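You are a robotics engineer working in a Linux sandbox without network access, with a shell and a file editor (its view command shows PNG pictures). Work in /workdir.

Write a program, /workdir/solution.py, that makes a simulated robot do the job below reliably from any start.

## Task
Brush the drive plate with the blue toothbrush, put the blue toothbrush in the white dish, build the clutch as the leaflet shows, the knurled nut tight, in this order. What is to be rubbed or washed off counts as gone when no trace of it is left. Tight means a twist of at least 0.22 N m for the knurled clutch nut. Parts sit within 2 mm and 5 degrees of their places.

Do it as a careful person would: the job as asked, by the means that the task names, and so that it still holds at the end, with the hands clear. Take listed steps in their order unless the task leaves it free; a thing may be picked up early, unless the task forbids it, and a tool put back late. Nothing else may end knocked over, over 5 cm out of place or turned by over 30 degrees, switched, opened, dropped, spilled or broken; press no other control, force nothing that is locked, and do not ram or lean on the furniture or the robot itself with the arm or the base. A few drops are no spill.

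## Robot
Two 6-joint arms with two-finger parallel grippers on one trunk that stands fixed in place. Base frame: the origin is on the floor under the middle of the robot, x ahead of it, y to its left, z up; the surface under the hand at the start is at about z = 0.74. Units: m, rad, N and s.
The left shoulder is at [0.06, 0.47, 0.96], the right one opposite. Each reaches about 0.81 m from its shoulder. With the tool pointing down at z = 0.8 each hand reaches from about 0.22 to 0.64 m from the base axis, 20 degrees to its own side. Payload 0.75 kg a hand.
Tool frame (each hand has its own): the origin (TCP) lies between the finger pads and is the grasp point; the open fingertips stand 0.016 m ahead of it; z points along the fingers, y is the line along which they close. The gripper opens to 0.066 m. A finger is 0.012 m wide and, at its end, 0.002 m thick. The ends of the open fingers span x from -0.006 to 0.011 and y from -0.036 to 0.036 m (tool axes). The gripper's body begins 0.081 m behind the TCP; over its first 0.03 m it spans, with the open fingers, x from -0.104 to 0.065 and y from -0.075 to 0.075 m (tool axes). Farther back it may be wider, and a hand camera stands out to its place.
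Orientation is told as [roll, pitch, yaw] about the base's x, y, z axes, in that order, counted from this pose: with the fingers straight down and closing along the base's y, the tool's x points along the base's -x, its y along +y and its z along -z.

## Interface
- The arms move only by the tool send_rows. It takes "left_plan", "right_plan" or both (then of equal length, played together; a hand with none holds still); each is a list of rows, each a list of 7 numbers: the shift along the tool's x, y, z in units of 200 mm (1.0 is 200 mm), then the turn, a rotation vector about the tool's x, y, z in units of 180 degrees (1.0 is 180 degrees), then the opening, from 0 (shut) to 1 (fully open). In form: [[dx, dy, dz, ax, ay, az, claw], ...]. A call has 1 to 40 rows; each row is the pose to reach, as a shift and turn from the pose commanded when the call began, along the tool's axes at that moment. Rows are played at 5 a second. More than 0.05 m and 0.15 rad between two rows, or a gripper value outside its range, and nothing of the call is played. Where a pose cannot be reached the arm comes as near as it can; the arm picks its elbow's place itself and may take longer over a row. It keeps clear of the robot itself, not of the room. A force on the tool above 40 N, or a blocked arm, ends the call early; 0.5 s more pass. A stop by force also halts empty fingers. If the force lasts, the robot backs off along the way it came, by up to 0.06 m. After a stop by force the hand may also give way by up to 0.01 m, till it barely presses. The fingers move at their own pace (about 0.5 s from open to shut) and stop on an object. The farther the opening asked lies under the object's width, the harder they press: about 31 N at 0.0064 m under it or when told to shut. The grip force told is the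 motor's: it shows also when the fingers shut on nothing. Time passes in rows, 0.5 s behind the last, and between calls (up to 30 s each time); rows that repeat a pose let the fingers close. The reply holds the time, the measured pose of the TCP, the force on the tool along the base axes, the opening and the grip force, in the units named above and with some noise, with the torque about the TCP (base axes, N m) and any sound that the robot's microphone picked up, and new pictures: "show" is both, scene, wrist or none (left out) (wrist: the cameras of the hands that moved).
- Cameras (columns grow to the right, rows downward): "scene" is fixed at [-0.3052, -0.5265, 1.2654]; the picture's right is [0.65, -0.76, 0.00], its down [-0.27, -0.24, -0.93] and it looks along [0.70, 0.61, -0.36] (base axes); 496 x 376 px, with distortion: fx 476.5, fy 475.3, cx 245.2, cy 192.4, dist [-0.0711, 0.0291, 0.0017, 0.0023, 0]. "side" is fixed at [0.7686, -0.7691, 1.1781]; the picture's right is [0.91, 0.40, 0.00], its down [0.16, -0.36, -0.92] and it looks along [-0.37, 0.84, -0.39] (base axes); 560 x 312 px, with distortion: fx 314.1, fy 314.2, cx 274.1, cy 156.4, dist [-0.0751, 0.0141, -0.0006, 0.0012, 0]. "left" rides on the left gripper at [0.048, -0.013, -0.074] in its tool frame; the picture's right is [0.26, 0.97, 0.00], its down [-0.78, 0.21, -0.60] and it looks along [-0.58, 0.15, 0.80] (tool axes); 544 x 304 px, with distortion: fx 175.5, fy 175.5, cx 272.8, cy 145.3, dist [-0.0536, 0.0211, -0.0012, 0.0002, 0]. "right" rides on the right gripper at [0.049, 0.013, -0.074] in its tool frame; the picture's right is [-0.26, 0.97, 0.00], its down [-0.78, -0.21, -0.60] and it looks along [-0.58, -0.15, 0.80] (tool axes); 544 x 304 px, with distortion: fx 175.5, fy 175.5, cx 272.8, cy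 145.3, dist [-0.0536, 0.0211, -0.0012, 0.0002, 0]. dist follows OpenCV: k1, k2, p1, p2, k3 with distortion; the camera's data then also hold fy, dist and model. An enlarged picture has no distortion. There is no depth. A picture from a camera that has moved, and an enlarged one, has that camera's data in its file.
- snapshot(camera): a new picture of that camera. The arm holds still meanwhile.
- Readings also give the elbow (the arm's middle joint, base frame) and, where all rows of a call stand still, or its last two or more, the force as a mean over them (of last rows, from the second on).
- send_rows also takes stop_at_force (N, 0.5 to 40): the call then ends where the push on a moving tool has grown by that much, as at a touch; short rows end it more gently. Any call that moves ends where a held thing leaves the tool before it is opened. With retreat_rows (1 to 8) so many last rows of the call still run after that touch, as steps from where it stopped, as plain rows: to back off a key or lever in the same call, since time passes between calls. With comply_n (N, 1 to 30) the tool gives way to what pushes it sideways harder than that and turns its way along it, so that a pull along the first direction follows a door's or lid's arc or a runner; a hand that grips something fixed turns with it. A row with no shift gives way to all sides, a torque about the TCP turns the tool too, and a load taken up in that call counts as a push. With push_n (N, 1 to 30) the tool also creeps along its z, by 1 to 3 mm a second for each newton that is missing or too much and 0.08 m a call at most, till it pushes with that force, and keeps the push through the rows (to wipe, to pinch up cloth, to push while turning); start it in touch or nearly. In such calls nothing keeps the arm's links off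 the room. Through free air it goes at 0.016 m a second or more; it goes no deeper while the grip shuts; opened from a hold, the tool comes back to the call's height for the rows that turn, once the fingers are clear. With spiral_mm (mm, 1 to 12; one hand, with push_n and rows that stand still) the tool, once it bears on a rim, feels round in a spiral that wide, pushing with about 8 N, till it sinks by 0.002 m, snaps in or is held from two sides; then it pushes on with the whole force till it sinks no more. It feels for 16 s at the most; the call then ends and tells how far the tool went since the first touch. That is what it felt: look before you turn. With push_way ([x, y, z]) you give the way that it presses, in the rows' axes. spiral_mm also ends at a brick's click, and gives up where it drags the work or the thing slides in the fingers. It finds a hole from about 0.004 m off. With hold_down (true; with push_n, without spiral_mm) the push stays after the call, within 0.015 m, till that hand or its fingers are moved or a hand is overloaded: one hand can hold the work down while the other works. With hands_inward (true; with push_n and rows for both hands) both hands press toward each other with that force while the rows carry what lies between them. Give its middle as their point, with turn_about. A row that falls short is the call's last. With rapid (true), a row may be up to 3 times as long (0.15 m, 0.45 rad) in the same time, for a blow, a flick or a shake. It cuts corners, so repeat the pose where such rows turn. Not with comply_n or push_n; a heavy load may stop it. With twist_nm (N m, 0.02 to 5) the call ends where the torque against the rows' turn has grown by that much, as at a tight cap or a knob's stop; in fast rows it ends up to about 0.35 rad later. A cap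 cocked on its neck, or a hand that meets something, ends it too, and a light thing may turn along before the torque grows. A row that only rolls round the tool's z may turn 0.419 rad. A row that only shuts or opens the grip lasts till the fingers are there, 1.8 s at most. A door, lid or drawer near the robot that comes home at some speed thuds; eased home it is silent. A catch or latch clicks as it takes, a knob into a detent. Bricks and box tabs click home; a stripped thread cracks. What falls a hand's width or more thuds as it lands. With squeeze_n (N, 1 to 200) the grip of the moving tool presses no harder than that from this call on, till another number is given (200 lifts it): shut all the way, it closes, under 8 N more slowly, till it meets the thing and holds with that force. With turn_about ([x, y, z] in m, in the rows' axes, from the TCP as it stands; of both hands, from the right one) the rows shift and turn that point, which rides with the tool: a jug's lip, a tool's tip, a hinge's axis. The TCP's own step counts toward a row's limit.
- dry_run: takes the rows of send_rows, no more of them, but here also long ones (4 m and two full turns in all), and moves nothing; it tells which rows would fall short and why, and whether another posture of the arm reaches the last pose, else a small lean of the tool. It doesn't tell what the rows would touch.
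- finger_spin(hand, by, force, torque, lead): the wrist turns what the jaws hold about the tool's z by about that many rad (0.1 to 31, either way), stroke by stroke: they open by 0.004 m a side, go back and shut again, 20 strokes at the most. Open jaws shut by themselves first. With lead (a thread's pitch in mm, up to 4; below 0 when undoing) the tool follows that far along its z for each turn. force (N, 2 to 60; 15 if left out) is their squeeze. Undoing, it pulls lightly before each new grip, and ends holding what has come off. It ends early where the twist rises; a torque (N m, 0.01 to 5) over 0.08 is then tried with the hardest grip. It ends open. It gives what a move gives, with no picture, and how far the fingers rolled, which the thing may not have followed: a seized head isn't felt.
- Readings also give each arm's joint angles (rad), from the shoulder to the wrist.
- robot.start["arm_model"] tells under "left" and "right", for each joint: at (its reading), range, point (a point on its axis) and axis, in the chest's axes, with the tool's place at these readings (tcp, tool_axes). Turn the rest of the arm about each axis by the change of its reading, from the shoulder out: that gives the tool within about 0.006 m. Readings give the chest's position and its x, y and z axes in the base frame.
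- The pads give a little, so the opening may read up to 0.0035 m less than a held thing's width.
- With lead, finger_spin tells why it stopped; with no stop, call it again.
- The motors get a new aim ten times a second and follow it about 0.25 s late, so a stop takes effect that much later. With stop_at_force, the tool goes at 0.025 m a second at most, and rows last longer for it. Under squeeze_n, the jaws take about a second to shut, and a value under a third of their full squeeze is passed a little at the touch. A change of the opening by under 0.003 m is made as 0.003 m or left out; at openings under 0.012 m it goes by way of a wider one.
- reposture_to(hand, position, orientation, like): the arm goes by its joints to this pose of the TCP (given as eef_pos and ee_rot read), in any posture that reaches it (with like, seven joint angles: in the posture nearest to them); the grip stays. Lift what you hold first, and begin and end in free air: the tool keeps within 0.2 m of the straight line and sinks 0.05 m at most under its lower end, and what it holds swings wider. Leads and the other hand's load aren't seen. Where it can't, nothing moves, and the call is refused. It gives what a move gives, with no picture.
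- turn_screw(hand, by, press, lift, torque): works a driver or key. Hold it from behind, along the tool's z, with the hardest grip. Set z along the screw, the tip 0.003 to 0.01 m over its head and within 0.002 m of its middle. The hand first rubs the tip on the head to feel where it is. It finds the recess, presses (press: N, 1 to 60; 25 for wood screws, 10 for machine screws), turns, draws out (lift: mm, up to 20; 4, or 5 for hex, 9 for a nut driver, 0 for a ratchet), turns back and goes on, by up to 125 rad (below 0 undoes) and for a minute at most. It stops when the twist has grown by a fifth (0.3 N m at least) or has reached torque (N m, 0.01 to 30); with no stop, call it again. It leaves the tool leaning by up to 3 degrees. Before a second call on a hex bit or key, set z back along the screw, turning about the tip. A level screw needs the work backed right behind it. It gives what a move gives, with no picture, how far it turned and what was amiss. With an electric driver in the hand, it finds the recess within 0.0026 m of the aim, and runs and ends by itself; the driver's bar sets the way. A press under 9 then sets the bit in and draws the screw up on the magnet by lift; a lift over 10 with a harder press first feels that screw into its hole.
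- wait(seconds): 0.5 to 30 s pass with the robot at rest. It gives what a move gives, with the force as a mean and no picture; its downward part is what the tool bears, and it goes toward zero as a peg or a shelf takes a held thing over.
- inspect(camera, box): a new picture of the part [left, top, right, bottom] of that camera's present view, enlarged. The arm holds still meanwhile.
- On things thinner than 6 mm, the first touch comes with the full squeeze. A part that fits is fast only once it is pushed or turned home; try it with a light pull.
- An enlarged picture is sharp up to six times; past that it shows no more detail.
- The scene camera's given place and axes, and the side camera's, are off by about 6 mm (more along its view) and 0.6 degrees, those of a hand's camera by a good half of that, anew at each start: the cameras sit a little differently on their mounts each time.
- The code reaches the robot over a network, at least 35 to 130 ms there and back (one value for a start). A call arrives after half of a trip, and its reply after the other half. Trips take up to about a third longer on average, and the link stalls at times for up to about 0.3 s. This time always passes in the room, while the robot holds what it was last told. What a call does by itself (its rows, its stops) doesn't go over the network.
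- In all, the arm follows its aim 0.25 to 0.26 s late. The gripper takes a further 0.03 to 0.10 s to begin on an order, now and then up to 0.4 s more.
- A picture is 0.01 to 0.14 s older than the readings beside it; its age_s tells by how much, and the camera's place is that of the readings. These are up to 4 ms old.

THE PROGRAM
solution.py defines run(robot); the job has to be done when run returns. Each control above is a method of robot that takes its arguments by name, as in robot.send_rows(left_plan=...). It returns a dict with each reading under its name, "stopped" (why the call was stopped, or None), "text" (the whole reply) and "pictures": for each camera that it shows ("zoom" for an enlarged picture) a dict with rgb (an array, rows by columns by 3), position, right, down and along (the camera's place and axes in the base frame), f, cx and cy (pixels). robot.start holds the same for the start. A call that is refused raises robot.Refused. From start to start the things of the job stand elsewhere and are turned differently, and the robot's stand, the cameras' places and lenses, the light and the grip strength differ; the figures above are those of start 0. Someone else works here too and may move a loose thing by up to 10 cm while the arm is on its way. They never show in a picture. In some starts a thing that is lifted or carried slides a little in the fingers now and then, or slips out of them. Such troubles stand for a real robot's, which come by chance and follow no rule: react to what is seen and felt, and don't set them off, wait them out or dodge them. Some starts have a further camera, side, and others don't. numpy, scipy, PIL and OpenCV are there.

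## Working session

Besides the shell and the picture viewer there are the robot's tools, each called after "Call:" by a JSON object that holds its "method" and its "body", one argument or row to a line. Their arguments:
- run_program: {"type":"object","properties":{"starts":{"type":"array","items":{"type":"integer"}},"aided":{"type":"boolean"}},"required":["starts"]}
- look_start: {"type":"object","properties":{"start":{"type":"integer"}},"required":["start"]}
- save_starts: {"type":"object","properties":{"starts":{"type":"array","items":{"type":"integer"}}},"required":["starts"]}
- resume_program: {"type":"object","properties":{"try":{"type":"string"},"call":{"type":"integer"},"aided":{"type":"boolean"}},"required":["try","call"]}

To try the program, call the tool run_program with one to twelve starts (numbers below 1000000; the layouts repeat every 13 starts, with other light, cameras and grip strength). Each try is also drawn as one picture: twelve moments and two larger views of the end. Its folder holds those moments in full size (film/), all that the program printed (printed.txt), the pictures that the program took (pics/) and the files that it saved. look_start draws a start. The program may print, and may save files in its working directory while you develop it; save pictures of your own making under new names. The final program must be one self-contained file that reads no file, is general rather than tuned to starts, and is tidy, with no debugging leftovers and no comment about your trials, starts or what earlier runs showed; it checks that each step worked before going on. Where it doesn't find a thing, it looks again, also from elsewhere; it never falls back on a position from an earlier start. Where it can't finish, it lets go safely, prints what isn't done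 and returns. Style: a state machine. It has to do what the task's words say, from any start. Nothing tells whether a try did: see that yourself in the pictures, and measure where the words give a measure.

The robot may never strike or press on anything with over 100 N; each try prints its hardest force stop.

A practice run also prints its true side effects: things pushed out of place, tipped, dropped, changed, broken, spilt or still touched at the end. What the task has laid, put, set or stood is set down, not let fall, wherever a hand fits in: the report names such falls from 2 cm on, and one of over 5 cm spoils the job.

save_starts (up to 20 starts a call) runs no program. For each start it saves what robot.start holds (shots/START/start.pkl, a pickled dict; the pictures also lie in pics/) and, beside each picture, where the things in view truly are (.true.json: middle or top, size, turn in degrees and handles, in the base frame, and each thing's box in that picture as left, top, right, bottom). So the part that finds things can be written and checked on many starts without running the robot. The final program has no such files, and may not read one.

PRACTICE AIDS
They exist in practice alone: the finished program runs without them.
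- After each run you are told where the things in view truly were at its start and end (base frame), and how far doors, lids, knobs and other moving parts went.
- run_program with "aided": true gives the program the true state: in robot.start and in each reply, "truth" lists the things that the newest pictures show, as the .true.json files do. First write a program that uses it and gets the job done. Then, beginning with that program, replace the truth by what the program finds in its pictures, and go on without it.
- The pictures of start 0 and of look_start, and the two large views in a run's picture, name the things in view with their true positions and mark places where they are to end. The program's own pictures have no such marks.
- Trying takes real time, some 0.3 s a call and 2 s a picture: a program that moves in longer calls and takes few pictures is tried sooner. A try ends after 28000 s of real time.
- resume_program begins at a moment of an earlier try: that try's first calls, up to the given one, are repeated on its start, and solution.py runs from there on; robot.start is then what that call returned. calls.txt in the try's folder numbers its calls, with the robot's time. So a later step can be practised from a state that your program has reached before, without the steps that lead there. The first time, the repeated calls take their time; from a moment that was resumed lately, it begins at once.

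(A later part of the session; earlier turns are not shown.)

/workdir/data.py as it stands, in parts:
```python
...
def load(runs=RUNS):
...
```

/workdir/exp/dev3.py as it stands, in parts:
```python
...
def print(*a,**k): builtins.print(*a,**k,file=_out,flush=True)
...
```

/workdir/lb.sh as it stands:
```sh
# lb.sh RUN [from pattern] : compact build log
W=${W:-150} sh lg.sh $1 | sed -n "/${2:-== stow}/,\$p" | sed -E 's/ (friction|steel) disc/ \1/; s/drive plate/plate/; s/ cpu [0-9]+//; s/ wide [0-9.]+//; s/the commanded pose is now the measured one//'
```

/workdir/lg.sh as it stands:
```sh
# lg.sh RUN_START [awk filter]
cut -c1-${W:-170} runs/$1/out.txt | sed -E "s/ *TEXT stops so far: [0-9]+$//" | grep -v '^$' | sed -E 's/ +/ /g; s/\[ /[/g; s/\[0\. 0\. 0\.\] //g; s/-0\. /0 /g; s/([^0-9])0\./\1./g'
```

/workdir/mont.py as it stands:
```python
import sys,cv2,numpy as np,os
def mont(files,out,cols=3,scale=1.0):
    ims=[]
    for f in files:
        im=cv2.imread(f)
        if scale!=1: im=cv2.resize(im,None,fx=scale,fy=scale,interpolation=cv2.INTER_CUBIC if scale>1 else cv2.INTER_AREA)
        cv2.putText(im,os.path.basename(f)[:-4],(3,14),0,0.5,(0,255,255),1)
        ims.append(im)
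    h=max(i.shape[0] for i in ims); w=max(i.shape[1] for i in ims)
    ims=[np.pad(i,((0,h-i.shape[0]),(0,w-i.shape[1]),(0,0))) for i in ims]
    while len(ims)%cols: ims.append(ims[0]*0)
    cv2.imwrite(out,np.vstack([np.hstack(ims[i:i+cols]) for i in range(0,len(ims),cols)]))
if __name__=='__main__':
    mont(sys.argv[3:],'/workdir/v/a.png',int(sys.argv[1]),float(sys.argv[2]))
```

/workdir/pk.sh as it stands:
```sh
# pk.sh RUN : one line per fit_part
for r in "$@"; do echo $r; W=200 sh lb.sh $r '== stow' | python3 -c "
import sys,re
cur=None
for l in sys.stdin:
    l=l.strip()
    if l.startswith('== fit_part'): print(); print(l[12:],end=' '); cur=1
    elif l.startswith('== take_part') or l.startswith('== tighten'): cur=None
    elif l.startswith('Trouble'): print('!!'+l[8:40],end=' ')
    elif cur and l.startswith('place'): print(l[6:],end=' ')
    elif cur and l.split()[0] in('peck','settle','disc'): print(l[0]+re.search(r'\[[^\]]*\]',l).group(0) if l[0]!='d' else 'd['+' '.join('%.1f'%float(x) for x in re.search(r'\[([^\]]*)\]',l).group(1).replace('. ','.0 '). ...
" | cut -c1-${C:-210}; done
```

Call:
{"method": "run_program", "body": {
  "starts": [53,57,61,64],
  "aided": true
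}}

```text
start 53: the program ran to its end; ended at 1778 s after 683 calls; force stops 0; side effects: none; picture: runs/032_start53/film.png
truly, at the start (base frame, m): blue toothbrush middle [0.496, -0.244, 0.755], turned 8.0 degrees; drive plate middle [0.462, -0.095, 0.757], turned 88.0 degrees; brush dish top [0.587, -0.354, 0.744], turned -98.0 degrees; friction disc middle [0.712, 0.212, 0.756], turned -92.0 degrees; steel disc middle [0.697, -0.146, 0.755], turned -104.0 degrees; friction disc middle [0.658, 0.427, 0.756], turned -95.0 degrees; clutch spring middle [0.639, 0.319, 0.751], turned 85.0 degrees; clutch spring middle [0.52, 0.155, 0.751], turned 108.0 degrees; clutch spring middle [0.475, 0.053, 0.751], turned -147.0 degrees; clutch spring middle [0.593, -0.034, 0.751], turned -94.0 degrees; clutch spring middle [0.451, 0.093, 0.751], turned 21.0 degrees; clutch spring middle [0.409, 0.363, 0.751], turned -124.0 degrees; clutch spring middle [0.529, 0.0, 0.751], turned -37.0 degrees; spring cover middle [0.546, 0.243, 0.746], turned -2.0 degrees; knurled clutch nut middle [0.453, 0.307, 0.747], turned -17.0 degrees; brush rest middle [0.475, -0.247, 0.748], turned 8.0 degrees
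truly, at the end (base frame, m): blue toothbrush middle [0.592, -0.352, 0.748], turned 165.0 degrees; drive plate middle [0.62, 0.07, 0.809], turned -85.0 degrees; brush dish top [0.587, -0.354, 0.744], turned -98.0 degrees; friction disc middle [0.62, 0.07, 0.788], turned -91.0 degrees; steel disc middle [0.62, 0.07, 0.791], turned 29.0 degrees; friction disc middle [0.62, 0.07, 0.793], turned -90.0 degrees; clutch spring middle [0.603, 0.104, 0.806], turned 24.0 degrees; clutch spring middle [0.636, 0.104, 0.806], turned 49.0 degrees; clutch spring middle [0.59, 0.046, 0.806], turned 152.0 degrees; clutch spring middle [0.621, 0.031, 0.806], turned 169.0 degrees; clutch spring middle [0.452, 0.091, 0.751], turned 22.0 degrees; clutch spring middle [0.409, 0.363, 0.751], turned -124.0 degrees; clutch spring middle [0.583, 0.078, 0.806], turned -19.0 degrees; spring cover middle [0.546, 0.243, 0.746], turned -2.0 degrees; knurled clutch nut middle [0.453, 0.307, 0.747], turned -17.0 degrees; brush rest middle [0.475, -0.247, 0.748], turned 8.0 degrees

start 57: the program ran to its end; ended at 1843 s after 733 calls; force stops 0; side effects: none; picture: runs/032_start57/film.png
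truly, at the start (base frame, m): blue toothbrush middle [0.417, -0.087, 0.755], turned -8.0 degrees; drive plate middle [0.409, 0.053, 0.757], turned 54.0 degrees; brush dish top [0.537, -0.224, 0.744], turned -115.0 degrees; friction disc middle [0.576, 0.419, 0.756], turned -83.0 degrees; steel disc middle [0.601, 0.053, 0.755], turned -61.0 degrees; friction disc middle [0.564, 0.552, 0.756], turned -89.0 degrees; clutch spring middle [0.38, 0.57, 0.751], turned 36.0 degrees; clutch spring middle [0.6, 0.334, 0.751], turned -110.0 degrees; clutch spring middle [0.372, 0.252, 0.751], turned -171.0 degrees; clutch spring middle [0.411, 0.519, 0.751], turned -166.0 degrees; clutch spring middle [0.698, 0.623, 0.751], turned -159.0 degrees; clutch spring middle [0.504, 0.332, 0.751], turned -172.0 degrees; clutch spring middle [0.29, 0.295, 0.751], turned 82.0 degrees; spring cover middle [0.433, 0.418, 0.746], turned 174.0 degrees; knurled clutch nut middle [0.648, 0.228, 0.747], turned 174.0 degrees; brush rest middle [0.396, -0.084, 0.748], turned -7.0 degrees
truly, at the end (base frame, m): blue toothbrush middle [0.543, -0.226, 0.748], turned -33.0 degrees; drive plate middle [0.52, 0.22, 0.809], turned -90.0 degrees; brush dish top [0.537, -0.224, 0.744], turned -115.0 degrees; friction disc middle [0.52, 0.22, 0.788], turned -135.0 degrees; steel disc middle [0.52, 0.22, 0.791], turned -150.0 degrees; friction disc middle [0.52, 0.22, 0.793], turned -135.0 degrees; clutch spring middle [0.557, 0.226, 0.806], turned 5.0 degrees; clutch spring middle [0.489, 0.198, 0.806], turned -127.0 degrees; clutch spring middle [0.505, 0.255, 0.806], turned -170.0 degrees; clutch spring middle [0.538, 0.253, 0.806], turned 149.0 degrees; clutch spring middle [0.483, 0.231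, 0.806], turned 170.0 degrees; clutch spring middle [0.548, 0.195, 0.806], turned -20.0 degrees; spring cover middle [0.52, 0.22, 0.823], turned 160.0 degrees; knurled clutch nut middle [0.52, 0.22, 0.837], turned -41.0 degrees; wooden rest middle [0.564, 0.552, 0.747], turned -89.0 degrees; wooden rest middle [0.576, 0.419, 0.747], turned -83.0 degrees

start 61: the program ran to its end; ended at 1944 s after 766 calls; force stops 0; side effects: none; picture: runs/032_start61/film.png
truly, at the start (base frame, m): blue toothbrush middle [0.438, -0.185, 0.755], turned 0.0 degrees; drive plate middle [0.402, -0.064, 0.757], turned 71.0 degrees; brush dish top [0.441, -0.329, 0.744], turned -64.0 degrees; friction disc middle [0.579, 0.283, 0.756], turned -90.0 degrees; steel disc middle [0.587, -0.1, 0.755], turned -97.0 degrees; friction disc middle [0.637, 0.43, 0.756], turned -89.0 degrees; clutch spring middle [0.287, 0.149, 0.751], turned 93.0 degrees; clutch spring middle [0.437, 0.302, 0.751], turned 143.0 degrees; clutch spring middle [0.502, 0.306, 0.751], turned 5.0 degrees; clutch spring middle [0.446, 0.219, 0.751], turned 46.0 degrees; clutch spring middle [0.441, 0.344, 0.751], turned -72.0 degrees; clutch spring middle [0.639, 0.152, 0.751], turned -34.0 degrees; spring cover middle [0.369, 0.177, 0.746], turned 82.0 degrees; knurled clutch nut middle [0.366, 0.304, 0.747], turned -157.0 degrees; brush rest middle [0.416, -0.185, 0.748], turned 0.0 degrees; wooden rest middle [0.579, 0.283, 0.747], turned -90.0 degrees
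truly, at the end (base frame, m): blue toothbrush middle [0.447, -0.326, 0.748], turned 35.0 degrees; drive plate middle [0.52, 0.12, 0.809], turned -90.0 degrees; brush dish top [0.441, -0.329, 0.744], turned -64.0 degrees; friction disc middle [0.52, 0.119, 0.793], turned -135.0 degrees; steel disc middle [0.52, 0.119, 0.791], turned -90.0 degrees; friction disc middle [0.52, 0.12, 0.788], turned -135.0 degrees; clutch spring middle [0.518, 0.082, 0.806], turned -147.0 degrees; clutch spring middle [0.489, 0.098, 0.806], turned -173.0 degrees; clutch spring middle [0.484, 0.131, 0.806], turned -28.0 degrees; clutch spring middle [0.507, 0.155, 0.806], turned 31.0 degrees; clutch spring middle [0.539, 0.152, 0.806], turned -12.0 degrees; spring cover middle [0.52, 0.12, 0.823], turned 127.0 degrees; knurled clutch nut middle [0.52, 0.12, 0.837], turned -40.0 degrees; white dish middle [0.441, -0.329, 0.75], turned -64.0 degrees; brush rest middle [0.416, -0.185, 0.748], turned 0.0 degrees; wooden rest middle [0.637, 0.43, 0.747], turned -89.0 degrees

start 64: the program ran to its end; ended at 1760 s after 599 calls; force stops 0; side effects: none; picture: runs/032_start64/film.png
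truly, at the start (base frame, m): blue toothbrush middle [0.398, -0.086, 0.755], turned -1.0 degrees; drive plate middle [0.358, 0.019, 0.757], turned 87.0 degrees; brush dish top [0.539, -0.235, 0.744], turned -116.0 degrees; friction disc middle [0.573, 0.418, 0.756], turned -86.0 degrees; steel disc middle [0.546, 0.02, 0.755], turned -73.0 degrees; friction disc middle [0.579, 0.571, 0.756], turned -80.0 degrees; clutch spring middle [0.396, 0.456, 0.751], turned 17.0 degrees; clutch spring middle [0.376, 0.626, 0.751], turned 45.0 degrees; clutch spring middle [0.422, 0.535, 0.751], turned -115.0 degrees; clutch spring middle [0.375, 0.559, 0.751], turned -99.0 degrees; clutch spring middle [0.355, 0.503, 0.751], turned 43.0 degrees; clutch spring middle [0.485, 0.507, 0.751], turned -163.0 degrees; clutch spring middle [0.489, 0.346, 0.751], turned 77.0 degrees; spring cover middle [0.368, 0.292, 0.746], turned -146.0 degrees; knurled clutch nut middle [0.622, 0.22, 0.747], turned 140.0 degrees; brush rest middle [0.376, -0.086, 0.748], turned 0.0 degrees
truly, at the end (base frame, m): blue toothbrush middle [0.538, -0.238, 0.748], turned -34.0 degrees; drive plate middle [0.38, 0.024, 0.757], turned -58.0 degrees; brush dish top [0.539, -0.235, 0.744], turned -116.0 degrees; friction disc middle [0.516, 0.219, 0.801], turned -135.0 degrees; steel disc middle [0.546, 0.02, 0.755], turned -73.0 degrees; friction disc middle [0.501, 0.223, 0.794], turned -133.0 degrees; clutch spring middle [0.396, 0.456, 0.751], turned 17.0 degrees; clutch spring middle [0.376, 0.626, 0.751], turned 45.0 degrees; clutch spring middle [0.422, 0.535, 0.751], turned -115.0 degrees; clutch spring middle [0.375, 0.559, 0.751], turned -99.0 degrees; clutch spring middle [0.355, 0.503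, 0.751], turned 43.0 degrees; clutch spring middle [0.485, 0.507, 0.751], turned -163.0 degrees; clutch spring middle [0.489, 0.346, 0.751], turned 77.0 degrees; spring cover middle [0.368, 0.292, 0.746], turned -146.0 degrees; knurled clutch nut middle [0.316, 0.136, 0.747], turned -160.0 degrees; wooden rest middle [0.579, 0.572, 0.747], turned -80.0 degrees
```

```bash
cd /workdir; C=330 sh pk.sh 032_start53 032_start57 032_start61 032_start64; grep -h Trouble runs/032_*/out.txt | sort | uniq -c
```

```text
032_start53

t=779 friction t40 h 32 s.555 d[0.7 -0.2 1.2] 5.0d[0.0 -0.5 1.1] 5.0d[0.6 -0.0 3.0] 5.0!! the friction slipped out of the !! the friction is out of reach. 
t=845 friction t35 h -6 s.566 d[0.2 -0.7 0.5] 5.0d[-0.4 0.2 0.2] 5.0!! the fingers missed the steel. 
t=1023 steel t40 h -21 s.551 d[-0.5 0.8 -0.5] 3.4d[0.4 -0.8 -0.6] 3.4d[0.1 -0.2 -0.6] 3.4
t=1092 friction t35 h -6 s.564 d[0.5 -1.0 1.4] 2.1d[-0.1 0.1 1.3] 2.1d[-0.2 -1.8 1.7] 2.1d[-0.6 -1.3 2.2] 2.1d[-1.0 0.3 0.5] 2.1d[1.1 0.2 0.7] 2.1d[0.1 0.0 0.9] 2.1
t=1271 plate t40 h -10 s.561 p[.7 1.1 -5. ]p[.3 . -5.7]s[.3 -.3 .1]
t=1327 spring t31 h 7 s.548 p[-.6 -2. -.7]p[.4 .1 -3.4]s[.5 0 .3]
t=1394 spring t31 h 4 s.553 p[-.3 -2.6 -.3]p[2. -1.1 -1.1]p[.8 .2 -.9]p[.1 -.2 -1.1]p[-1. 1. -.1]p[-.3 -1. -.5]p[-1.7 -.9 -3.5]s[-1.6 -.8 .5]
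t=1464 spring t35 h -6 s.558 p[3.6 -.3 -.3]p[.6 .5 -3.6]s[1.3 .1 .4]
t=1518 spring t35 h 3 s.565 p[.4 -.5 -3.7]s[.7 -.6 .4]
t=1560 spring t52 h 24 s.567 p[1.3 -.7 -3.5]s[1.7 -.9 .6]!! the spring does not sit in its  !! the spring is out of reach. !! the spring is out of reach. !! the spring is out of reach. !! the spring is out of reach. !! the spring is out of reach. !! the spring is out of reach. 
032_start57

t=966 friction t10 h -12 s.481 d[-0.2 -0.2 -0.5] 5.0
t=1020 steel t40 h -93 s.508 d[0.6 0.2 0.5] 5.0d[0.4 0.7 0.5] 5.0d[-0.8 -0.1 0.4] 5.0d[-0.0 -0.5 0.5] 5.0
t=1081 friction t10 h -12 s.483 d[0.4 -0.8 0.2] 3.1d[-2.4 -1.1 1.2] 3.1d[-0.1 -0.5 -0.1] 3.1
t=1142 plate t 0 h -2 s.530 p[-1.6 .4 -7. ]p[-.4 -.6 -5. ]s[-.7 -.2 -.5]
t=1199 spring t30 h 48 s.476 p[. -.3 -3.6]s[.1 -.4 .5]
t=1257 spring t10 h 2 s.478 p[.4 -.7 -3.9]s[.5 -.7 -.2]
t=1303 spring t 0 h -1 s.491 p[-1.2 -.3 -1.6]p[.8 . -4.6]s[.8 . -.6]
t=1353 spring t 1 h -5 s.503 p[-.5 -.7 -4.3]s[-.5 -.7 -.2]
t=1403 spring t 0 h -6 s.533 p[2.2 -.4 -.8]p[-.3 0 -3.3]s[-.3 -.4 .2]
t=1462 spring t 0 h 11 s.561 p[.4 -.3 -3.9]s[.5 -.3 .2]
t=1526 spring t10 h -1 s.529 p[.5 1.3 -1.1]p[.4 -.1 -4.3]s[.9 -.2 -.4]
t=1566 spring cover t 0 h -2 s.531 p[. -.5 -6.8]s[. -.8 -.2]
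t=1616 knurled nut t40 h 89 s.540 p[-.3 .3 -3.9]s[.1 .3 -.1]
032_start61

t=801 friction t10 h -4 s.541 d[0.3 -0.2 1.7] 5.0d[-0.1 0.1 0.3] 5.0
t=967 steel t40 h -82 s.535 d[0.6 -0.2 0.3] 5.0d[0.3 -0.1 0.2] 5.0
t=1032 friction t10 h -3 s.542 d[0.7 -0.4 -0.6] 3.8d[0.5 -0.4 -0.9] 3.8d[-1.3 1.5 -0.7] 3.8d[0.3 -0.6 -0.8] 3.8
t=1196 plate t10 h 23 s.548 p[-.2 .4 -6.7]p[.1 .6 -5.7]s[0 .2 .4]
t=1247 spring t29 h -40 s.531 p[1.7 -.8 -1.1]p[.2 .8 -2.8]s[1. .3 .8]
t=1297 spring t 0 h -7 s.547 p[-.3 -1.4 -.4]p[-1.7 .2 -.2]p[1.5 .2 -3.6]s[1.6 .1 .4]
t=1351 spring t 0 h 5 s.551 p[1.3 2. -.1]p[.6 -.3 -3.6]s[.7 -.3 .5]
t=1411 spring t10 h -4 s.537 p[.4 0 -3.4]s[.4 -.1 .7]
t=1470 spring t11 h 3 s.541 p[-.5 .2 -3.5]s[-.3 .2 .6]
t=1531 spring t18 h 25 s.547 p[-.5 1.4 -3.7]s[.1 .9 .4]
t=1580 spring t18 h -8 s.557 p[1.2 -1.2 -.9]p[1.2 .6 -3.6]s[1.3 .2 .6]
t=1646 spring cover t10 h 8 s.548 p[-.2 -1.7 .1]p[-.6 1.2 -5.3]s[-.6 .5 .2]
t=1698 knurled nut t10 h 8 s.553 p[2.7 -.5 -.5]p[1. -1.7 -.3]p[-.6 .3 -3.9]s[-.6 .4 -.2]
032_start64

t=1000 friction t10 h -12 s.481 !! the friction slipped out of the !! no friction is to be found. 
t=1183 friction t10 h -11 s.481 d[0.6 0.0 2.4] 5.0d[0.6 -0.3 1.5] 5.0d[-0.1 -1.0 1.3] 5.0d[0.7 0.9 1.3] 5.0d[0.2 -0.1 1.2] 5.0!! the friction does not sit in it !! no friction is to be found. !! no friction is to be found. !! no friction is to be found. !! no friction is to be found. !! no friction is to be found. 
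      6 Trouble: no friction disc is to be found.
      1 Trouble: the fingers missed the steel disc.
      1 Trouble: the friction disc does not sit in its place.
      1 Trouble: the friction disc is out of reach.
      2 Trouble: the friction disc slipped out of the hand.
      1 Trouble: the spring does not sit in its place.
      6 Trouble: the spring is out of reach.
```

```bash
cd /workdir && sh lb.sh 032_start64 '== stow' | head -120
```

```text
== stow t=888 
 66 sight dish .99 67 [-2.8 -3.1 3.2 .2 -.2 -2.1] T(539,-235,4) d[3 1 9] y-116/-26 tNone
 place t41 h -55 s.507
 67 hold toothbrush .79 36 [-1.8 -.1 -2.6 0 -.8 -.1] w10.9 T(534,-233,30) d[4 5 0] y-34/-33 t178
 set [.9 .2 2. ] [-4.9 -2.6 4.6] w10.9
 68 sight toothbrush .97 148 [2.2 .4 -1. 4. -2.4 . ] T(538,-238,8) d[6 3 0] y-34/-34 t176
 69 sight dish .95 106 [-13.8 2.6 -2.2 -.1 .1 .3] T(539,-235,4) d[-8 10 7] y-116/-26 tNone
== clear_jig t=916 
== shift t=916 
 shiftplan left knurled nut c .9 ('(320,140) lean 0', 't18 h 82 s.416')
 shiftplan right knurled nut c inf False
 70 sight knurled nut .94 99 [.1 -1.3 1.1 0 0 0 ] T(622,220,7) d[2 6 1] y140/0 t0
 shiftplan left knurled nut c .9 ('(320,140) lean 0', 't18 h 82 s.416')
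 grip left t18 h -7 s.553 w35 
 71 sight knurled nut .78 84 [-.1 .1 . 0 . . ] T(622,220,7) d[2 6 1] y140/0 t0
 take [-1. .5 -1.4] [-4. 2.7 1.2] w53.0
 closed [.6 -.2 -1.4] [-3.5 1.6 -.5] w34.6
 72 hold knurled nut .92 77 [1.7 -1.1 .2 -.2 -.7 -.3] w34.6 T(620,220,38) d[3 6 1] y140/0 t0
 73 hold knurled nut .81 68 [.1 . .5 . .2 -.1] w34.6 T(319,135,30) d[3 5 0] y-160/60 t1
 set [0 .4 -.6] [-2.2 3.6 3.3] w34.6
== clear_jig t=975 
== take_part t=975 friction
 74 sight friction .95 258 [-.6 -.5 1. -.5 -.3 10.6] T(579,571,16) d[-1 5 1] y-80/11 t0
 75 sight disc rest .68 64 [1.4 .3 -.1 .1 . -1.4] 
 cost .3 grip left t10 h 4 s.496 w24 
 76 sight friction .93 190 [. -.5 .2 .1 .2 .2] T(579,571,16) d[0 5 0] y-80/11 t0
 take [.3 -1.3 .1] [1. .2 1.2] w34.6
 closed [.3 -1.1 -.1] [4.6 .5 .4] w23.4
 77 hold friction .96 163 [.3 -.4 -.2 .2 . -.2] w23.4 T(576,571,46) d[-1 4 0] y-80/11 t1
== fit_part t=1000 friction
 place t10 h -12 s.481
 78 hold friction .94 159 [-.2 -.6 .4 0 .2 .1] w23.4 T(522,222,117) d[2 4 0] y-135/-45 t1
 TEXT stopped in row 6 (left hand): the held thing left the tool; 
Trouble: the friction slipped out of the hand.
== recover t=1013 
== take_part t=1016 friction
 79 sight friction .20 42 [1. -5. -1.3 1.6 3.3 7.1] T(503,222,54) d[16 -1 -6] y-130/-38 t11
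== search t=1020 
Trouble: no friction is to be found.
== recover t=1149 
== take_part t=1149 friction
 100 sight friction .91 248 [-.6 -1. . -.4 .2 4.7] T(573,418,16) d[1 4 0] y-86/5 t0
 101 sight disc rest .69 60 [-2.1 .3 -.2 . . .6] 
 cost .3 grip left t10 h 15 s.493 w24 
 102 sight friction .96 195 [.1 -.3 .4 .2 .2 .2] T(573,418,16) d[1 4 0] y-86/5 t0
 take [.3 . .7] [-.8 -.2 2.5] w34.6
 closed [.5 -.3 .6] [-.3 1. .5] w23.4
 103 hold friction .97 166 [.4 -.2 .2 .1 . -.8] w23.4 T(572,418,49) d[0 5 0] y-86/4 t0
== fit_part t=1183 friction
 place t10 h -11 s.481
 104 hold friction .90 155 [-.2 -.4 .3 -.1 .2 .1] w23.4 T(520,220,116) d[2 5 0] y-135/-45 t0
 105 hold friction .92 157 [-.2 -.2 .4 -.1 -.1 -.2] w23.4 T(519,221,64) d[2 4 0] y-136/-45 t5
 106 sight jig .37 44 [2.1 -.3 .5 -.3 -.6 .1] 
 disc [.58 .02 2.4 ] yaw .3 dip 5.0 [-.2 -.6 4. ]
 disc [.64 -.29 1.49] yaw .4 dip 5.0 [.1 .5 4.1]
 disc [-.1 -1.03 1.29] yaw .1 dip 5.0 [-1.6 1.6 5.8]
 disc [.71 .94 1.3 ] yaw .1 dip 5.0 [-1.1 1.4 5.4]
 disc [.25 -.05 1.21] yaw -.0 dip 5.0 [-.3 .3 5.2]
== check_seat t=1220 
 107 sight friction .37 69 [-.5 -3. 3.6 -1.9 .1 -.5] T(516,219,61) d[3 4 -10] y-135/-45 t11
 108 sight friction .28 60 [7.2 2.4 8.1 .6 -2.9 4.3] T(516,219,61) d[12 2 -5] y-135/-40 t11
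 109 sight friction .31 68 [-1.4 -2.1 2.2 -3.6 1.6 .7] T(516,219,61) d[3 5 -11] y-135/-44 t11
Trouble: the friction does not sit in its place.
== recover t=1226 
== take_part t=1228 friction
 110 sight friction .29 63 [7. 1.6 5.5 1.7 -4.4 .6] T(516,219,61) d[11 2 -8] y-135/-44 t11
== search t=1231 
Trouble: no friction is to be found.
== recover t=1359 
== take_part t=1359 friction
== search t=1359 
Trouble: no friction is to be found.
== recover t=1450 
== take_part t=1450 friction
== search t=1450 
Trouble: no friction is to be found.
== recover t=1554 
== take_part t=1554 friction
== search t=1554 
Trouble: no friction is to be found.
== recover t=1645 
== take_part t=1645 friction
== search t=1645 
Trouble: no friction is to be found.
== recover t=1749 
== give_up t=1749 
== finish t=1749 
Not done: build the clutch; tighten the nut.
```

```bash
cd /workdir && sh lb.sh 032_start53 '== fit_part t=1518' | head -90
```

```text
== fit_part t=1518 spring
 place t35 h 3 s.565
 137 hold spring .90 53 [-.3 -.3 -.1 .1 -.3 . ] w10.2 T(636,103,84) d[-2 -1 0] y48/-60 t0
 138 hold spring .83 49 [-.2 .1 . -.1 .2 0 ] w10.2 T(637,104,73) d[-2 -2 0] y49/-60 t0
 139 sight plate .72 94 [-.1 .5 .1 0 . .5] T(620,70,69) d[-2 -2 1] y-87/-88 t0
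 peck [.4 -.5 -3.7] [-4.3 1.2 4.2] w10.2
 settle [.7 -.6 .4] [-1. 1.6 4.9] w10.2
== check_seat t=1542 
 140 sight spring .92 64 [1.3 .4 -.7 -.2 .1 0 ] T(638,104,66) d[-1 -3 0] y48/-60 t0
== take_part t=1542 spring
 141 sight spring .94 76 [.2 1.7 -.3 . . .1] T(414,52,11) d[-2 -1 0] y-122/-30 t0
 cost 4.8 grip left t50 h 80 s.546 w10 
 142 sight spring .89 82 [-.1 .7 . 0 . .1] T(414,52,11) d[-2 0 0] y-122/-30 t0
 take [-.4 .4 -.5] [-3.3 6.4 2.6] w26.6
 closed [1.2 -.7 1.2] [-1.8 3.2 .5] w10.2
 143 hold spring .69 37 [.1 .5 2.3 -1.5 .5 -.5] w10.2 T(415,52,47) d[-2 0 0] y-123/-30 t0
== fit_part t=1560 spring
 place t52 h 24 s.567
 144 hold spring .84 47 [.5 1.2 -.1 0 .2 -.1] w10.2 T(622,30,89) d[-2 -2 0] y169/-75 t1
 145 hold spring .79 44 [-.1 . -.1 .3 -.3 .1] w10.2 T(619,33,72) d[-3 -2 0] y169/-75 t1
 146 sight plate .64 82 [.3 -.3 -.1 .1 . -.3] T(620,70,69) d[-2 -2 1] y-87/-88 t0
 peck [1.3 -.7 -3.5] [-4.5 4.8 3.7] w10.2
 settle [1.7 -.9 .6] [-4.5 3.6 3.1] w10.2
== check_seat t=1591 
 147 sight spring .90 60 [1.5 2.8 -.7 .5 .1 .1] T(621,31,66) d[-1 -2 0] y169/-75 t0
 148 sight spring .96 67 [1.7 2.2 -.6 -.5 .5 .1] T(621,31,66) d[-1 -2 0] y169/-75 t0
 149 sight spring .94 66 [.9 2.7 -.6 -.2 .2 .1] T(621,31,66) d[-1 -1 0] y169/-75 t0
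Trouble: the spring does not sit in its place.
== recover t=1598 
== take_part t=1600 spring
 150 sight spring .99 68 [1.4 -.1 -1. -.5 .5 0 ] T(621,31,66) d[-1 -3 -1] y169/-75 t0
 cost inf== shift t=1602 
 shiftplan left spring c inf False
 shiftplan right spring c inf False
Trouble: the spring is out of reach.
== recover t=1602 
== take_part t=1604 spring
 151 sight spring 1.00 69 [. .1 . .6 -.5 . ] T(621,31,66) d[-1 -3 -1] y169/-75 t0
 cost inf== shift t=1606 
 shiftplan left spring c inf False
 shiftplan right spring c inf False
Trouble: the spring is out of reach.
== recover t=1606 
== take_part t=1606 spring
 152 sight spring .99 68 [-.1 .2 .1 0 0 . ] T(621,31,66) d[-1 -2 -1] y169/-75 t0
 cost inf== shift t=1608 
 shiftplan left spring c inf False
 shiftplan right spring c inf False
Trouble: the spring is out of reach.
== recover t=1608 
== take_part t=1610 spring
 153 sight spring .97 67 [. -.2 . -.2 .4 0 ] T(621,31,66) d[-1 -2 -1] y169/-75 t0
 cost inf== shift t=1611 
 shiftplan left spring c inf False
 shiftplan right spring c inf False
Trouble: the spring is out of reach.
== recover t=1611 
== take_part t=1614 spring
 154 sight spring .96 68 [-.4 . .2 .1 0 . ] T(621,31,66) d[-1 -2 -1] y169/-75 t0
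 cost inf== shift t=1615 
 shiftplan left spring c inf False
 shiftplan right spring c inf False
Trouble: the spring is out of reach.
== recover t=1615 
== take_part t=1617 spring
 155 sight spring .99 69 [.2 .1 0 .2 -.3 0 ] T(621,31,66) d[-1 -2 -1] y169/-75 t0
 cost inf== shift t=1619 
 shiftplan left spring c inf False
 shiftplan right spring c 14.0 ('(410,0) lean 0', 't50 h -69 s.551')
 156 sight spring .96 64 [-3.3 1.3 -.2 .1 -.4 .1] T(621,31,66) d[0 1 -1] y169/-75 t0
 shiftplan right spring c inf False
== take_part t=1648 spring
 157 sight spring .96 67 [3.3 -1.6 .4 -.1 .2 -.2] T(621,31,66) d[-1 -2 -1] y169/-75 t0
 cost inf== shift t=1675 
 shiftplan left spring c inf False
 shiftplan right spring c 14.0 ('(410,0) lean 0', 't50 h -69 s.551')
 158 sight spring .91 60 [-3.1 1.7 -.4 .3 -.2 .1] T(621,31,66) d[0 1 -1] y169/-75 t0
 shiftplan right spring c inf False
== take_part t=1704 spring
 159 sight spring .97 68 [3. -1.6 .4 -.5 .3 -.2] T(621,31,66) d[-1 -2 -1] y169/-75 t0
 cost inf== shift t=1731 
 shiftplan left spring c inf False
 shiftplan right spring c inf False
Trouble: the spring is out of reach.
== recover t=1731 
== take_part t=1733 spring
 160 sight spring .96 68 [. .2 -.1 0 .5 . ] T(621,31,66) d[-1 -2 -1] y169/-75 t0
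 cost inf== shift t=1735 
 shiftplan left spring c inf False
 shiftplan right spring c 14.0 ('(410,0) lean 0', 't50 h -69 s.551')
```

```bash
cd /workdir && cd runs/032_start64 && ls d07[89]* d080* d081* d10[5-9]* d110* && cd ../.. && python3 mont.py 2 1 runs/032_start64/d079* runs/032_start64/d080* runs/032_start64/d106* runs/032_start64/d108* && sh lb.sh 032_start53 '== take_part t=7' | head -75
```

```text
d078_hold_frictiondisc.jpg
d079_sight_frictiondisc.jpg
d080_survey.jpg
d081_survey.jpg
d105_hold_frictiondisc.jpg
d106_sight_jig.jpg
d107_sight_frictiondisc.jpg
d108_sight_frictiondisc.jpg
d109_sight_frictiondisc.jpg
d110_sight_frictiondisc.jpg
== take_part t=728 friction
 64 sight friction .98 238 [-1.2 -1.3 -.3 -.2 . -2.5] T(712,212,16) d[-1 -3 -1] y-92/-2 t0
 65 sight disc rest .67 58 [1.7 .3 -.2 .1 .1 -4.3] 
 cost 3.1 grip left t40 h 16 s.564 w24 
 66 sight friction .87 161 [.1 .2 -.1 -.1 -.3 . ] T(712,212,16) d[-1 -3 -1] y-92/-2 t0
 take [-1.1 2.9 -2.9] [-5.6 1.7 2.3] w35.0
 take [-1.6 -.9 -1.5] [-7.5 3.3 2.4] w35.0
 take [.1 .1 . ] [-2.6 .1 2.1] w35.0
 closed [1.4 1.4 .8] [-.8 .2 1. ] w23.0
 67 hold friction .93 138 [2.6 .5 .4 .2 -.2 1.5] w23.0 T(713,215,45) d[-1 -2 0] y-90/-1 t1
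== fit_part t=779 friction
 place t40 h 32 s.555
 68 hold friction .89 130 [0 .5 -.2 .1 0 . ] w23.0 T(624,73,121) d[-2 -1 0] y-89/1 t1
 69 hold friction .86 126 [-.2 .2 0 .2 -.1 0 ] w23.0 T(619,70,66) d[-1 -2 0] y-89/0 t5
 70 sight jig .83 78 [-.7 0 .3 -.3 .4 -.4] 
 disc [.65 -.23 1.19] yaw -.1 dip 5.0 [.6 -1.4 1. ]
 disc [.01 -.47 1.13] yaw .2 dip 5.0 [.6 -1.3 1.5]
 disc [.64 -.02 2.96] yaw .4 dip 5.0 [-1.8 1. 2.6]
 TEXT stopped in row 5 (left hand): the held thing left the tool; 
Trouble: the friction slipped out of the hand.
== recover t=814 
== take_part t=818 friction
 71 sight friction .58 110 [.4 -7.4 2.7 6.3 -5.4 -6.3] T(616,63,55) d[2 -3 -4] y-94/-7 t9
 cost inf== shift t=822 
 shiftplan left friction c inf False
 shiftplan right friction c inf False
Trouble: the friction is out of reach.
== recover t=822 
== take_part t=825 friction
 72 sight friction .94 218 [-3.9 .8 4.4 2. 1.2 2. ] T(616,63,55) d[-2 -2 0] y-94/-5 t9
 cost 25.9== shift t=826 
 shiftplan left friction c inf False
 shiftplan right friction c inf False
 grip left t33 h -10 s.569 w24 flush
 73 sight friction .90 180 [. .1 .3 -.1 -.1 0 ] T(616,63,55) d[-2 -2 0] y-94/-5 t9
 take [0 -.8 .8] [.1 -1.9 3.9] w34.9
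 closed [-.2 -.8 .3] [-1.4 1.2 3.6] w22.7
 74 hold friction .89 143 [0 .2 -.3 -.1 -.5 -.4] w22.7 T(615,65,80) d[-2 -2 0] y-94/-5 t10
== fit_part t=845 friction
 place t35 h -6 s.566
 75 hold friction .87 143 [-.7 .2 . -.1 -.3 -.1] w22.7 T(619,71,63) d[-2 -2 1] y-90/-1 t5
 76 sight jig .71 90 [. .1 -.1 -.1 .1 -.2] 
 disc [.24 -.69 .48] yaw -.0 dip 5.0 [-1.9 1.5 2.9]
 disc [-.44 .2 .25] yaw .0 dip 5.0 [.6 -1.5 .5]
== check_seat t=871 
 77 sight friction .85 144 [.1 -.6 -.1 -.1 -.2 -1.3] T(620,70,48) d[-2 -2 0] y-91/-2 t0
== take_part t=871 steel
 78 sight steel .91 288 [-1.4 -.2 .1 . -.2 16.6] T(697,-146,15) d[-1 -1 0] y-104/17 t0
 79 sight disc rest .64 58 [1.7 .3 0 .1 0 .6] 
== shift t=897 
 shiftplan left steel c inf False
 shiftplan right steel c 29.7 ('(410,140) lean 0', 't50 h -28 s.554')
 80 sight steel .91 290 [. -.2 .2 . -.2 -.1] T(697,-146,15) d[-1 -1 0] y-104/17 t0
 shiftplan right steel c 29.7 ('(410,140) lean 0', 't50 h -28 s.554')
 grip right t50 h -38 s.576 w23 
 81 sight steel .90 215 [-.2 .6 0 .1 . .1] T(697,-146,15) d[-1 0 0] y-104/17 t0
 take [-.7 0 -.3] [-5.1 -4.7 2.4] w33.9
 closed [1.7 1.9 4.4] [-2.6 -1.9 .6] w22.1
 82 hold steel .57 98 [1.6 .1 4. 1.1 -1.5 -3.5] w22.1 T(696,-146,43) d[-1 0 0] y-104/13 t0
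 83 hold steel .82 148 [.3 -1.1 .6 -.4 .8 1.8] w22.1 T(416,139,20) d[-3 -1 0] y-56/62 t2
 set [-.1 -.3 4.4] [-2.5 -5.4 4.3] w22.1
== take_part t=941 steel
 84 sight steel .97 272 [2. -1. -.7 -.2 .1 .9] T(413,141,1) d[-1 0 -1] y-59/61 t0
 cost 23.2== shift t=968 
 shiftplan left steel c inf False
 shiftplan right steel c inf False
 grip left t40 h-108 s.503 w23 flush
 85 sight steel .87 257 [-1.3 .9 0 0 .2 .1] T(413,141,1) d[-3 -1 0] y-59/61 t0
 take [1.3 -.1 1.4] [-7.6 4.8 7.4] w35.2
 closed [3. -.6 1.6] [-5.6 3.2 7. ] w16.8
Trouble: the fingers missed the steel.
== recover t=987 
== take_part t=988 steel
 86 sight steel .95 267 [1.2 -4.5 -.1 -.2 .1 15.6] T(416,140,1) d[-1 -1 0] y-43/77 t0
 cost 23.2== shift t=994 
```

View /workdir/v/a.png

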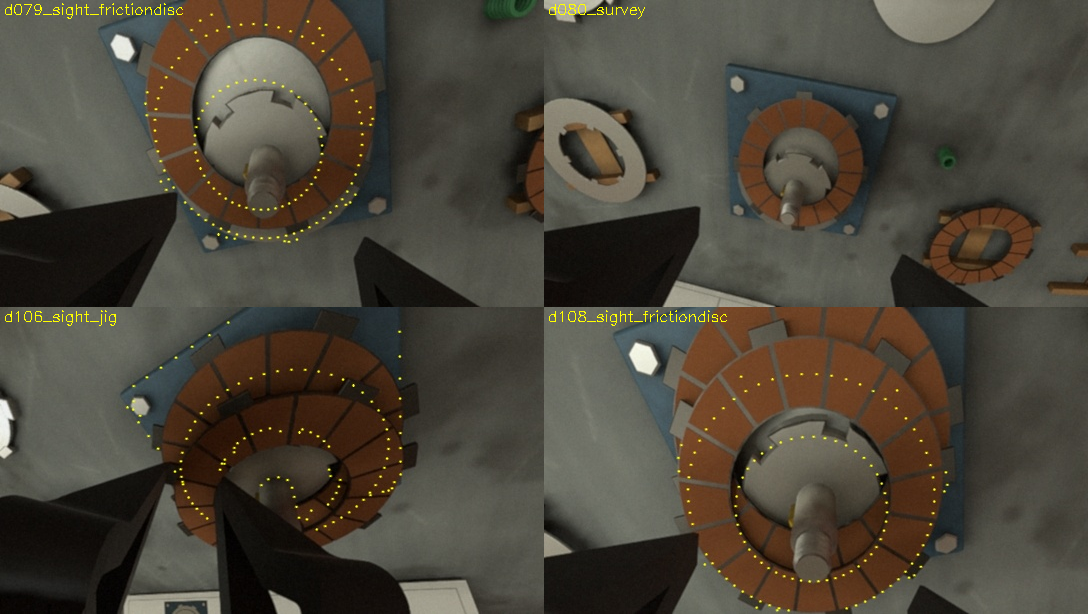

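```bash
cd /workdir && for f in runs/02[1-9]*/out.txt runs/03*/out.txt; do n=$(grep -c 'left the tool' $f); e=$(grep -oE 't=[0-9]+' $f | tail -1); echo "$f slips $n end $e $(grep -B12 -A1 'left the tool' $f | grep -E '^==|slipped' | tr '\n' ' ' | cut -c1-200)"; done; cat runs/032_start64/printed.txt | head; tail -5 runs/032_start64/calls.txt | cut -c1-200
```

```text
runs/021_start0/out.txt slips 0 end  
runs/021_start10/out.txt slips 1 end  
runs/021_start2/out.txt slips 0 end  
runs/021_start7/out.txt slips 0 end  
runs/022_start0/out.txt slips 0 end  
runs/022_start10/out.txt slips 1 end  
runs/022_start2/out.txt slips 0 end  
runs/022_start7/out.txt slips 0 end  
runs/023_start0/out.txt slips 0 end  
runs/023_start10/out.txt slips 0 end  
runs/023_start2/out.txt slips 0 end  
runs/023_start7/out.txt slips 0 end  
runs/024_start104/out.txt slips 1 end t=1916 == check_seat t=1127 cpu 49  == take_part t=1127 cpu 49 friction disc == fit_part t=1152 cpu 51 friction disc Trouble: the friction disc slipped out of the hand. 
runs/024_start105/out.txt slips 0 end t=444 
runs/024_start109/out.txt slips 0 end t=934 
runs/024_start111/out.txt slips 4 end t=2345 Trouble: the steel disc slipped out of the hand. Trouble: the steel disc slipped out of the hand. == fit_part t=1344 cpu 50 steel disc Trouble: the steel disc slipped out of the hand. == fit_part t=13
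runs/025_start14/out.txt slips 6 end t=1467 RESULT bad 10 1 16 the steel disc slipped out of the hand == recover t=732 cpu 30  RESULT bad 10 0 200 the steel disc slipped out of the hand == recover t=785 cpu 32  RESULT bad 40 1 9 the steel disc 
runs/025_start16/out.txt slips 0 end t=712 
runs/025_start18/out.txt slips 10 end t=1278 RESULT bad 10 1 200 the steel disc slipped out of the hand RESULT bad 10 0 9 the steel disc slipped out of the hand == recover t=953 cpu 42  RESULT bad 10 1 16 the steel disc slipped out of the hand =
runs/025_start22/out.txt slips 6 end t=1263 RESULT bad 10 1 200 the steel disc slipped out of the hand RESULT bad 10 0 9 the steel disc slipped out of the hand == recover t=853 cpu 35  RESULT bad 10 1 16 the steel disc slipped out of the hand =
runs/026_start24/out.txt slips 1 end t=1735 == survey t=212 cpu 12  == take_brush t=212 cpu 17  Trouble: the toothbrush slipped out of the hand. 
runs/026_start27/out.txt slips 1 end t=1634 == fit_part t=1029 cpu 79 steel disc Trouble: the steel disc slipped out of the hand. 
runs/026_start29/out.txt slips 0 end t=1274 
runs/026_start33/out.txt slips 0 end t=1766 
runs/031_start40/out.txt slips 0 end t=1883 
runs/031_start42/out.txt slips 0 end t=2012 
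runs/031_start43/out.txt slips 2 end t=1566 == clear_jig t=714 cpu 26  == take_part t=714 cpu 26 friction disc == fit_part t=743 cpu 28 friction disc Trouble: the friction disc slipped out of the hand. == fit_part t=1002 cpu 36 steel disc Troub
runs/031_start45/out.txt slips 0 end t=1443 
runs/032_start53/out.txt slips 1 end t=1763 == fit_part t=779 cpu 47 friction disc Trouble: the friction disc slipped out of the hand. 
runs/032_start57/out.txt slips 0 end t=1832 
runs/032_start61/out.txt slips 0 end t=1930 
runs/032_start64/out.txt slips 1 end t=1749 == clear_jig t=975 cpu 66  == take_part t=975 cpu 66 friction disc == fit_part t=1000 cpu 68 friction disc Trouble: the friction disc slipped out of the hand. 
595 1743.9 s inspect
596 1749.1 s send_rows
597 1749.2 s inspect
598 1758.5 s send_rows
599 1760.1 s send_rows
```

```bash
cd /workdir && for r in 021_start10 022_start10 024_start104 026_start24 026_start27; do echo $r; grep -B7 -A3 'left the tool' runs/$r/out.txt | cut -c1-170; done; python3 - <<'EOF'
import pickle,numpy as np
for r in ['031_start43','032_start53','032_start64']:
    M=pickle.load(open(f'runs/{r}/log.pkl','rb'))['moves']; cur=None; k=0
    for a,m in zip(M,M[1:]):
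        if m['held'] and not cur: cur=(m['held'],a['t'],m['hand']); k+=1
        if cur and m['hand']==cur[2] and (not m['held'] or not m['ok']):
            print(r,k,cur[0],'%.0f'%(m['t']-cur[1]),'SLIP '+m['by'] if m['held'] else '',end=' | '); cur=None
    print()
EOF
```

```text
021_start10
  33 hold toothbrush 0.49 0.83 43 [-0.12  1.22 -0.73  0.13 -0.66 -0.95] w11.3
  arc [0.3  1.41 0.69] [-6.49  6.93  0.94] [-4.8 -4.6  3.6] [-3.04  6.88  0.35] [ 0.4  3.5 -1. ] w11.3
  arc [1.41 1.72 0.37] [ 7.88 -4.26  1.52] [-3.4 -8.3  4.7] [ 0.52  0.88 -2.14] [ 2.8  3.5 -2.6] w11.3
  arc [ 0.4  -0.78  0.65] [-72.65  27.52  -2.62] [-23.2 -10.6   7.3] [-0.42  1.32 -1.36] [ 1.3  2.6 -0.8] w10.9
  arc [0.47 0.61 0.5 ] [ 5.1  -5.34 -2.73] [-4.  -8.4  2.1] [ 0.87  0.4  -2.09] [ 0.8  0.8 -2. ] w10.9
  arc [-1.85 -2.17 -0.68] [-30.49   9.78  -1.75] [-12.6  -9.9   5.7] [ 0.04 -0.89 -2.08] [-0.8 -0.6 -0.3] w8.6
  arc [-0.02  0.72 -0.03] [-1.39  0.46 -1.66] [-0.7 -1.5  1.5] [-1.17 -0.33 -2.04] [-0.3 -0.1 -1. ] w8.2
   TEXT heard: thud | stopped in row 26 (right hand): the held thing left the tool; the commanded pose is now the measured one
  arc [-0.72  0.49 -1.03] [-7.94  2.22 -1.33] [ 0.7  1.8 -0.8] [-1.22 -0.23 -0.23] [-2.5 -2.9 -0.1] w0.0
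  arc [-1.88 -0.27 -0.3 ] [ 0.38 -1.88 -2.49] [-3.8 -6.   2.7] [-1.48 -1.45 -2.69] [-0.8 -0.9  0.1] w0.0
  34 hold toothbrush 0.02 0.00 0 [ 0.42  1.   -0.06  0.09 -0.   -0.85] w0.0
022_start10
pass 0 22 229.2
 lane  -75 y  8 x 36.. 56 [40.1  3.3 10. ] [57.   6.6 -2.8] [41.6  6.  -2.4] fz 20.3 9.6 w12.1 ([0.388, -0.023], -27.0)
 lane  -75 y 16 x 28.. 52 [25.4 13.8 -2.7] [53.4 16.1 -2.7] [31.  15.2 -2.8] fz 11.3 4.2 w12.1 ([0.388, -0.023], -26.0)
 lane  -50 y 24 x 20.. 52 [20.8 15.2  3.7] [52.5 33.  -1.4] [21.8 36.  -1.9] fz 8.2 2.5 w11.3 ([0.378, -0.017], -16.0)
 lane  -25 y 32 x-48.. 48 [-50.5  33.3   2.6] [48.7 34.8 -1.4] [-47.2  33.1  -4. ] fz 2.4 -2.6 w10.9 ([0.382, -0.027], -7.0)
 lane    0 y-56 x-12.. 12 [-12.3 -54.7   2.1] [ 14.  -57.1   1.7] [ -7.3 -55.2   1.4] fz 5.0 2.4 w10.9 
 lane    0 y-48 x-32.. 32 [-33.3 -48.    3.1] [ 18.8 -88.4  -6. ] [-32.  -47.7  -5.2] fz 6.1 -2.9 w10.9 ([0.394, -0.009], 3.0)
   TEXT stopped in row 13 (right hand): the held thing left the tool; the commanded pose is now the measured one
 lane    0 y-40 x-40.. 40 [-39.5 -39.    4.3] [ 37.2 -40.4  -3.7] [-41.  -39.8  -3.7] fz 0.4 -3.0 w0.0 ([0.406, -0.007], -2.0)
Traceback (most recent call last):
  File "solution.py", line 1789, in run
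024_start104
  cost 0.2  grip left t10 h -39 s0.455 w19 
  102 sight friction disc 0.47 0.83 145 [ 0.4 -0.1 -0.1 -0.5  0.   0.2]  T(500,594,16) d[ 0 -2 -1] y-87/3 t0
  take [-0.6  1.1  0.1] [ 0.8 -0.1  1.5] w31.1
  closed [ 0.1  0.3 -0.3] [ 0.3 -0.6  2.4] w17.0
  103 hold friction disc 0.33 0.92 132 [-1.3  1.5  0.   0.1 -0.4 -5.2] w17.0 wide 0.91 T(496,594,45) d[ 0 -2  0] y-93/-3 t1
== fit_part t=1152 cpu 51 friction disc
  place t10 h   7 s0.490
   TEXT stopped in row 5 (left hand): the held thing left the tool; the commanded pose is now the measured one
Trouble: the friction disc slipped out of the hand.
== recover t=1155 cpu 51 
== take_part t=1158 cpu 51 friction disc
026_start24
  33 sight toothbrush 0.99 142 [-2.7  0.7  0.6  0.  -0.   0.2]  T(413,-114,15) d[-3  3  0] y-2/-2 t177
  grip right t18 h -42 s0.505 w12 
  34 sight toothbrush 0.86 54 [-1.6  0.1  0.9  0.  -0.2  0.2]  T(413,-114,15) d[-5  3  0] y-2/-2 t177
  take [-2.3 -1.4 -2.1] [-2.4 -1.9  1.9] w32.0
  take [1.  1.7 1.5] [0.9 1.  3.2] w32.0
  take [ 1.  -0.2  0.9] [0.8 0.7 1.8] w32.0
  closed [ 0.1 -0.9 -0.4] [-1.1 -0.7  0. ] w11.2
   TEXT stopped in row 7 (right hand): the held thing left the tool; the commanded pose is now the measured one
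Trouble: the toothbrush slipped out of the hand.
== recover t=261 cpu 18 
== take_brush t=264 cpu 18 
026_start27
  88 sight steel disc 0.90 175 [ 0.9  0.1 -0.2 -0.3 -0.2  0. ]  T(615,71,56) d[-2 -1  0] y-30/90 t0
  take [0.6 0.  1.3] [ 0.1 -0.6  4.3] w34.0
  closed [-0.3 -1.5  1.3] [-3.   1.3  5.3] w21.8
  89 hold steel disc 0.86 170 [-0.3  0.5  0.4 -1.   0.4  0.1] w21.8 wide 0.87 T(613,74,77) d[-2 -1  0] y-29/90 t1
== fit_part t=1029 cpu 79 steel disc
  place t39 h  33 s0.560
  90 hold steel disc 0.90 196 [ 0.1  0.2  0.2  0.1  0.  -0. ] w21.8 wide 0.90 T(618,70,112) d[-1 -1  0] y-30/90 t0
   TEXT stopped in row 4 (left hand): the held thing left the tool; the commanded pose is now the measured one
Trouble: the steel disc slipped out of the hand.
== recover t=1035 cpu 80 
== take_part t=1038 cpu 80 steel disc
031_start43 1 toothbrush 451  | 031_start43 2 friction disc 5 SLIP fit_part | 031_start43 3 friction disc 40  | 031_start43 4 steel disc 6 SLIP fit_part | 031_start43 5 steel disc 43  | 
032_start53 1 toothbrush 414  | 032_start53 2 spring 18  | 032_start53 3 friction disc 37 SLIP fit_disc | 032_start53 4 friction disc 25  | 032_start53 5 steel disc 16  | 032_start53 6 steel disc 39  | 032_start53 7 friction disc 49  | 032_start53 8 drive plate 20  | 032_start53 9 drive plate 37  | 032_start53 10 spring 31  | 032_start53 11 spring 44  | 032_start53 12 spring 34  | 032_start53 13 spring 24  | 032_start53 14 spring 31  | 
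032_start64 1 toothbrush 631  | 032_start64 2 knurled nut 17  | 032_start64 3 friction disc 14 SLIP poise | 032_start64 4 friction disc 36  | 
```

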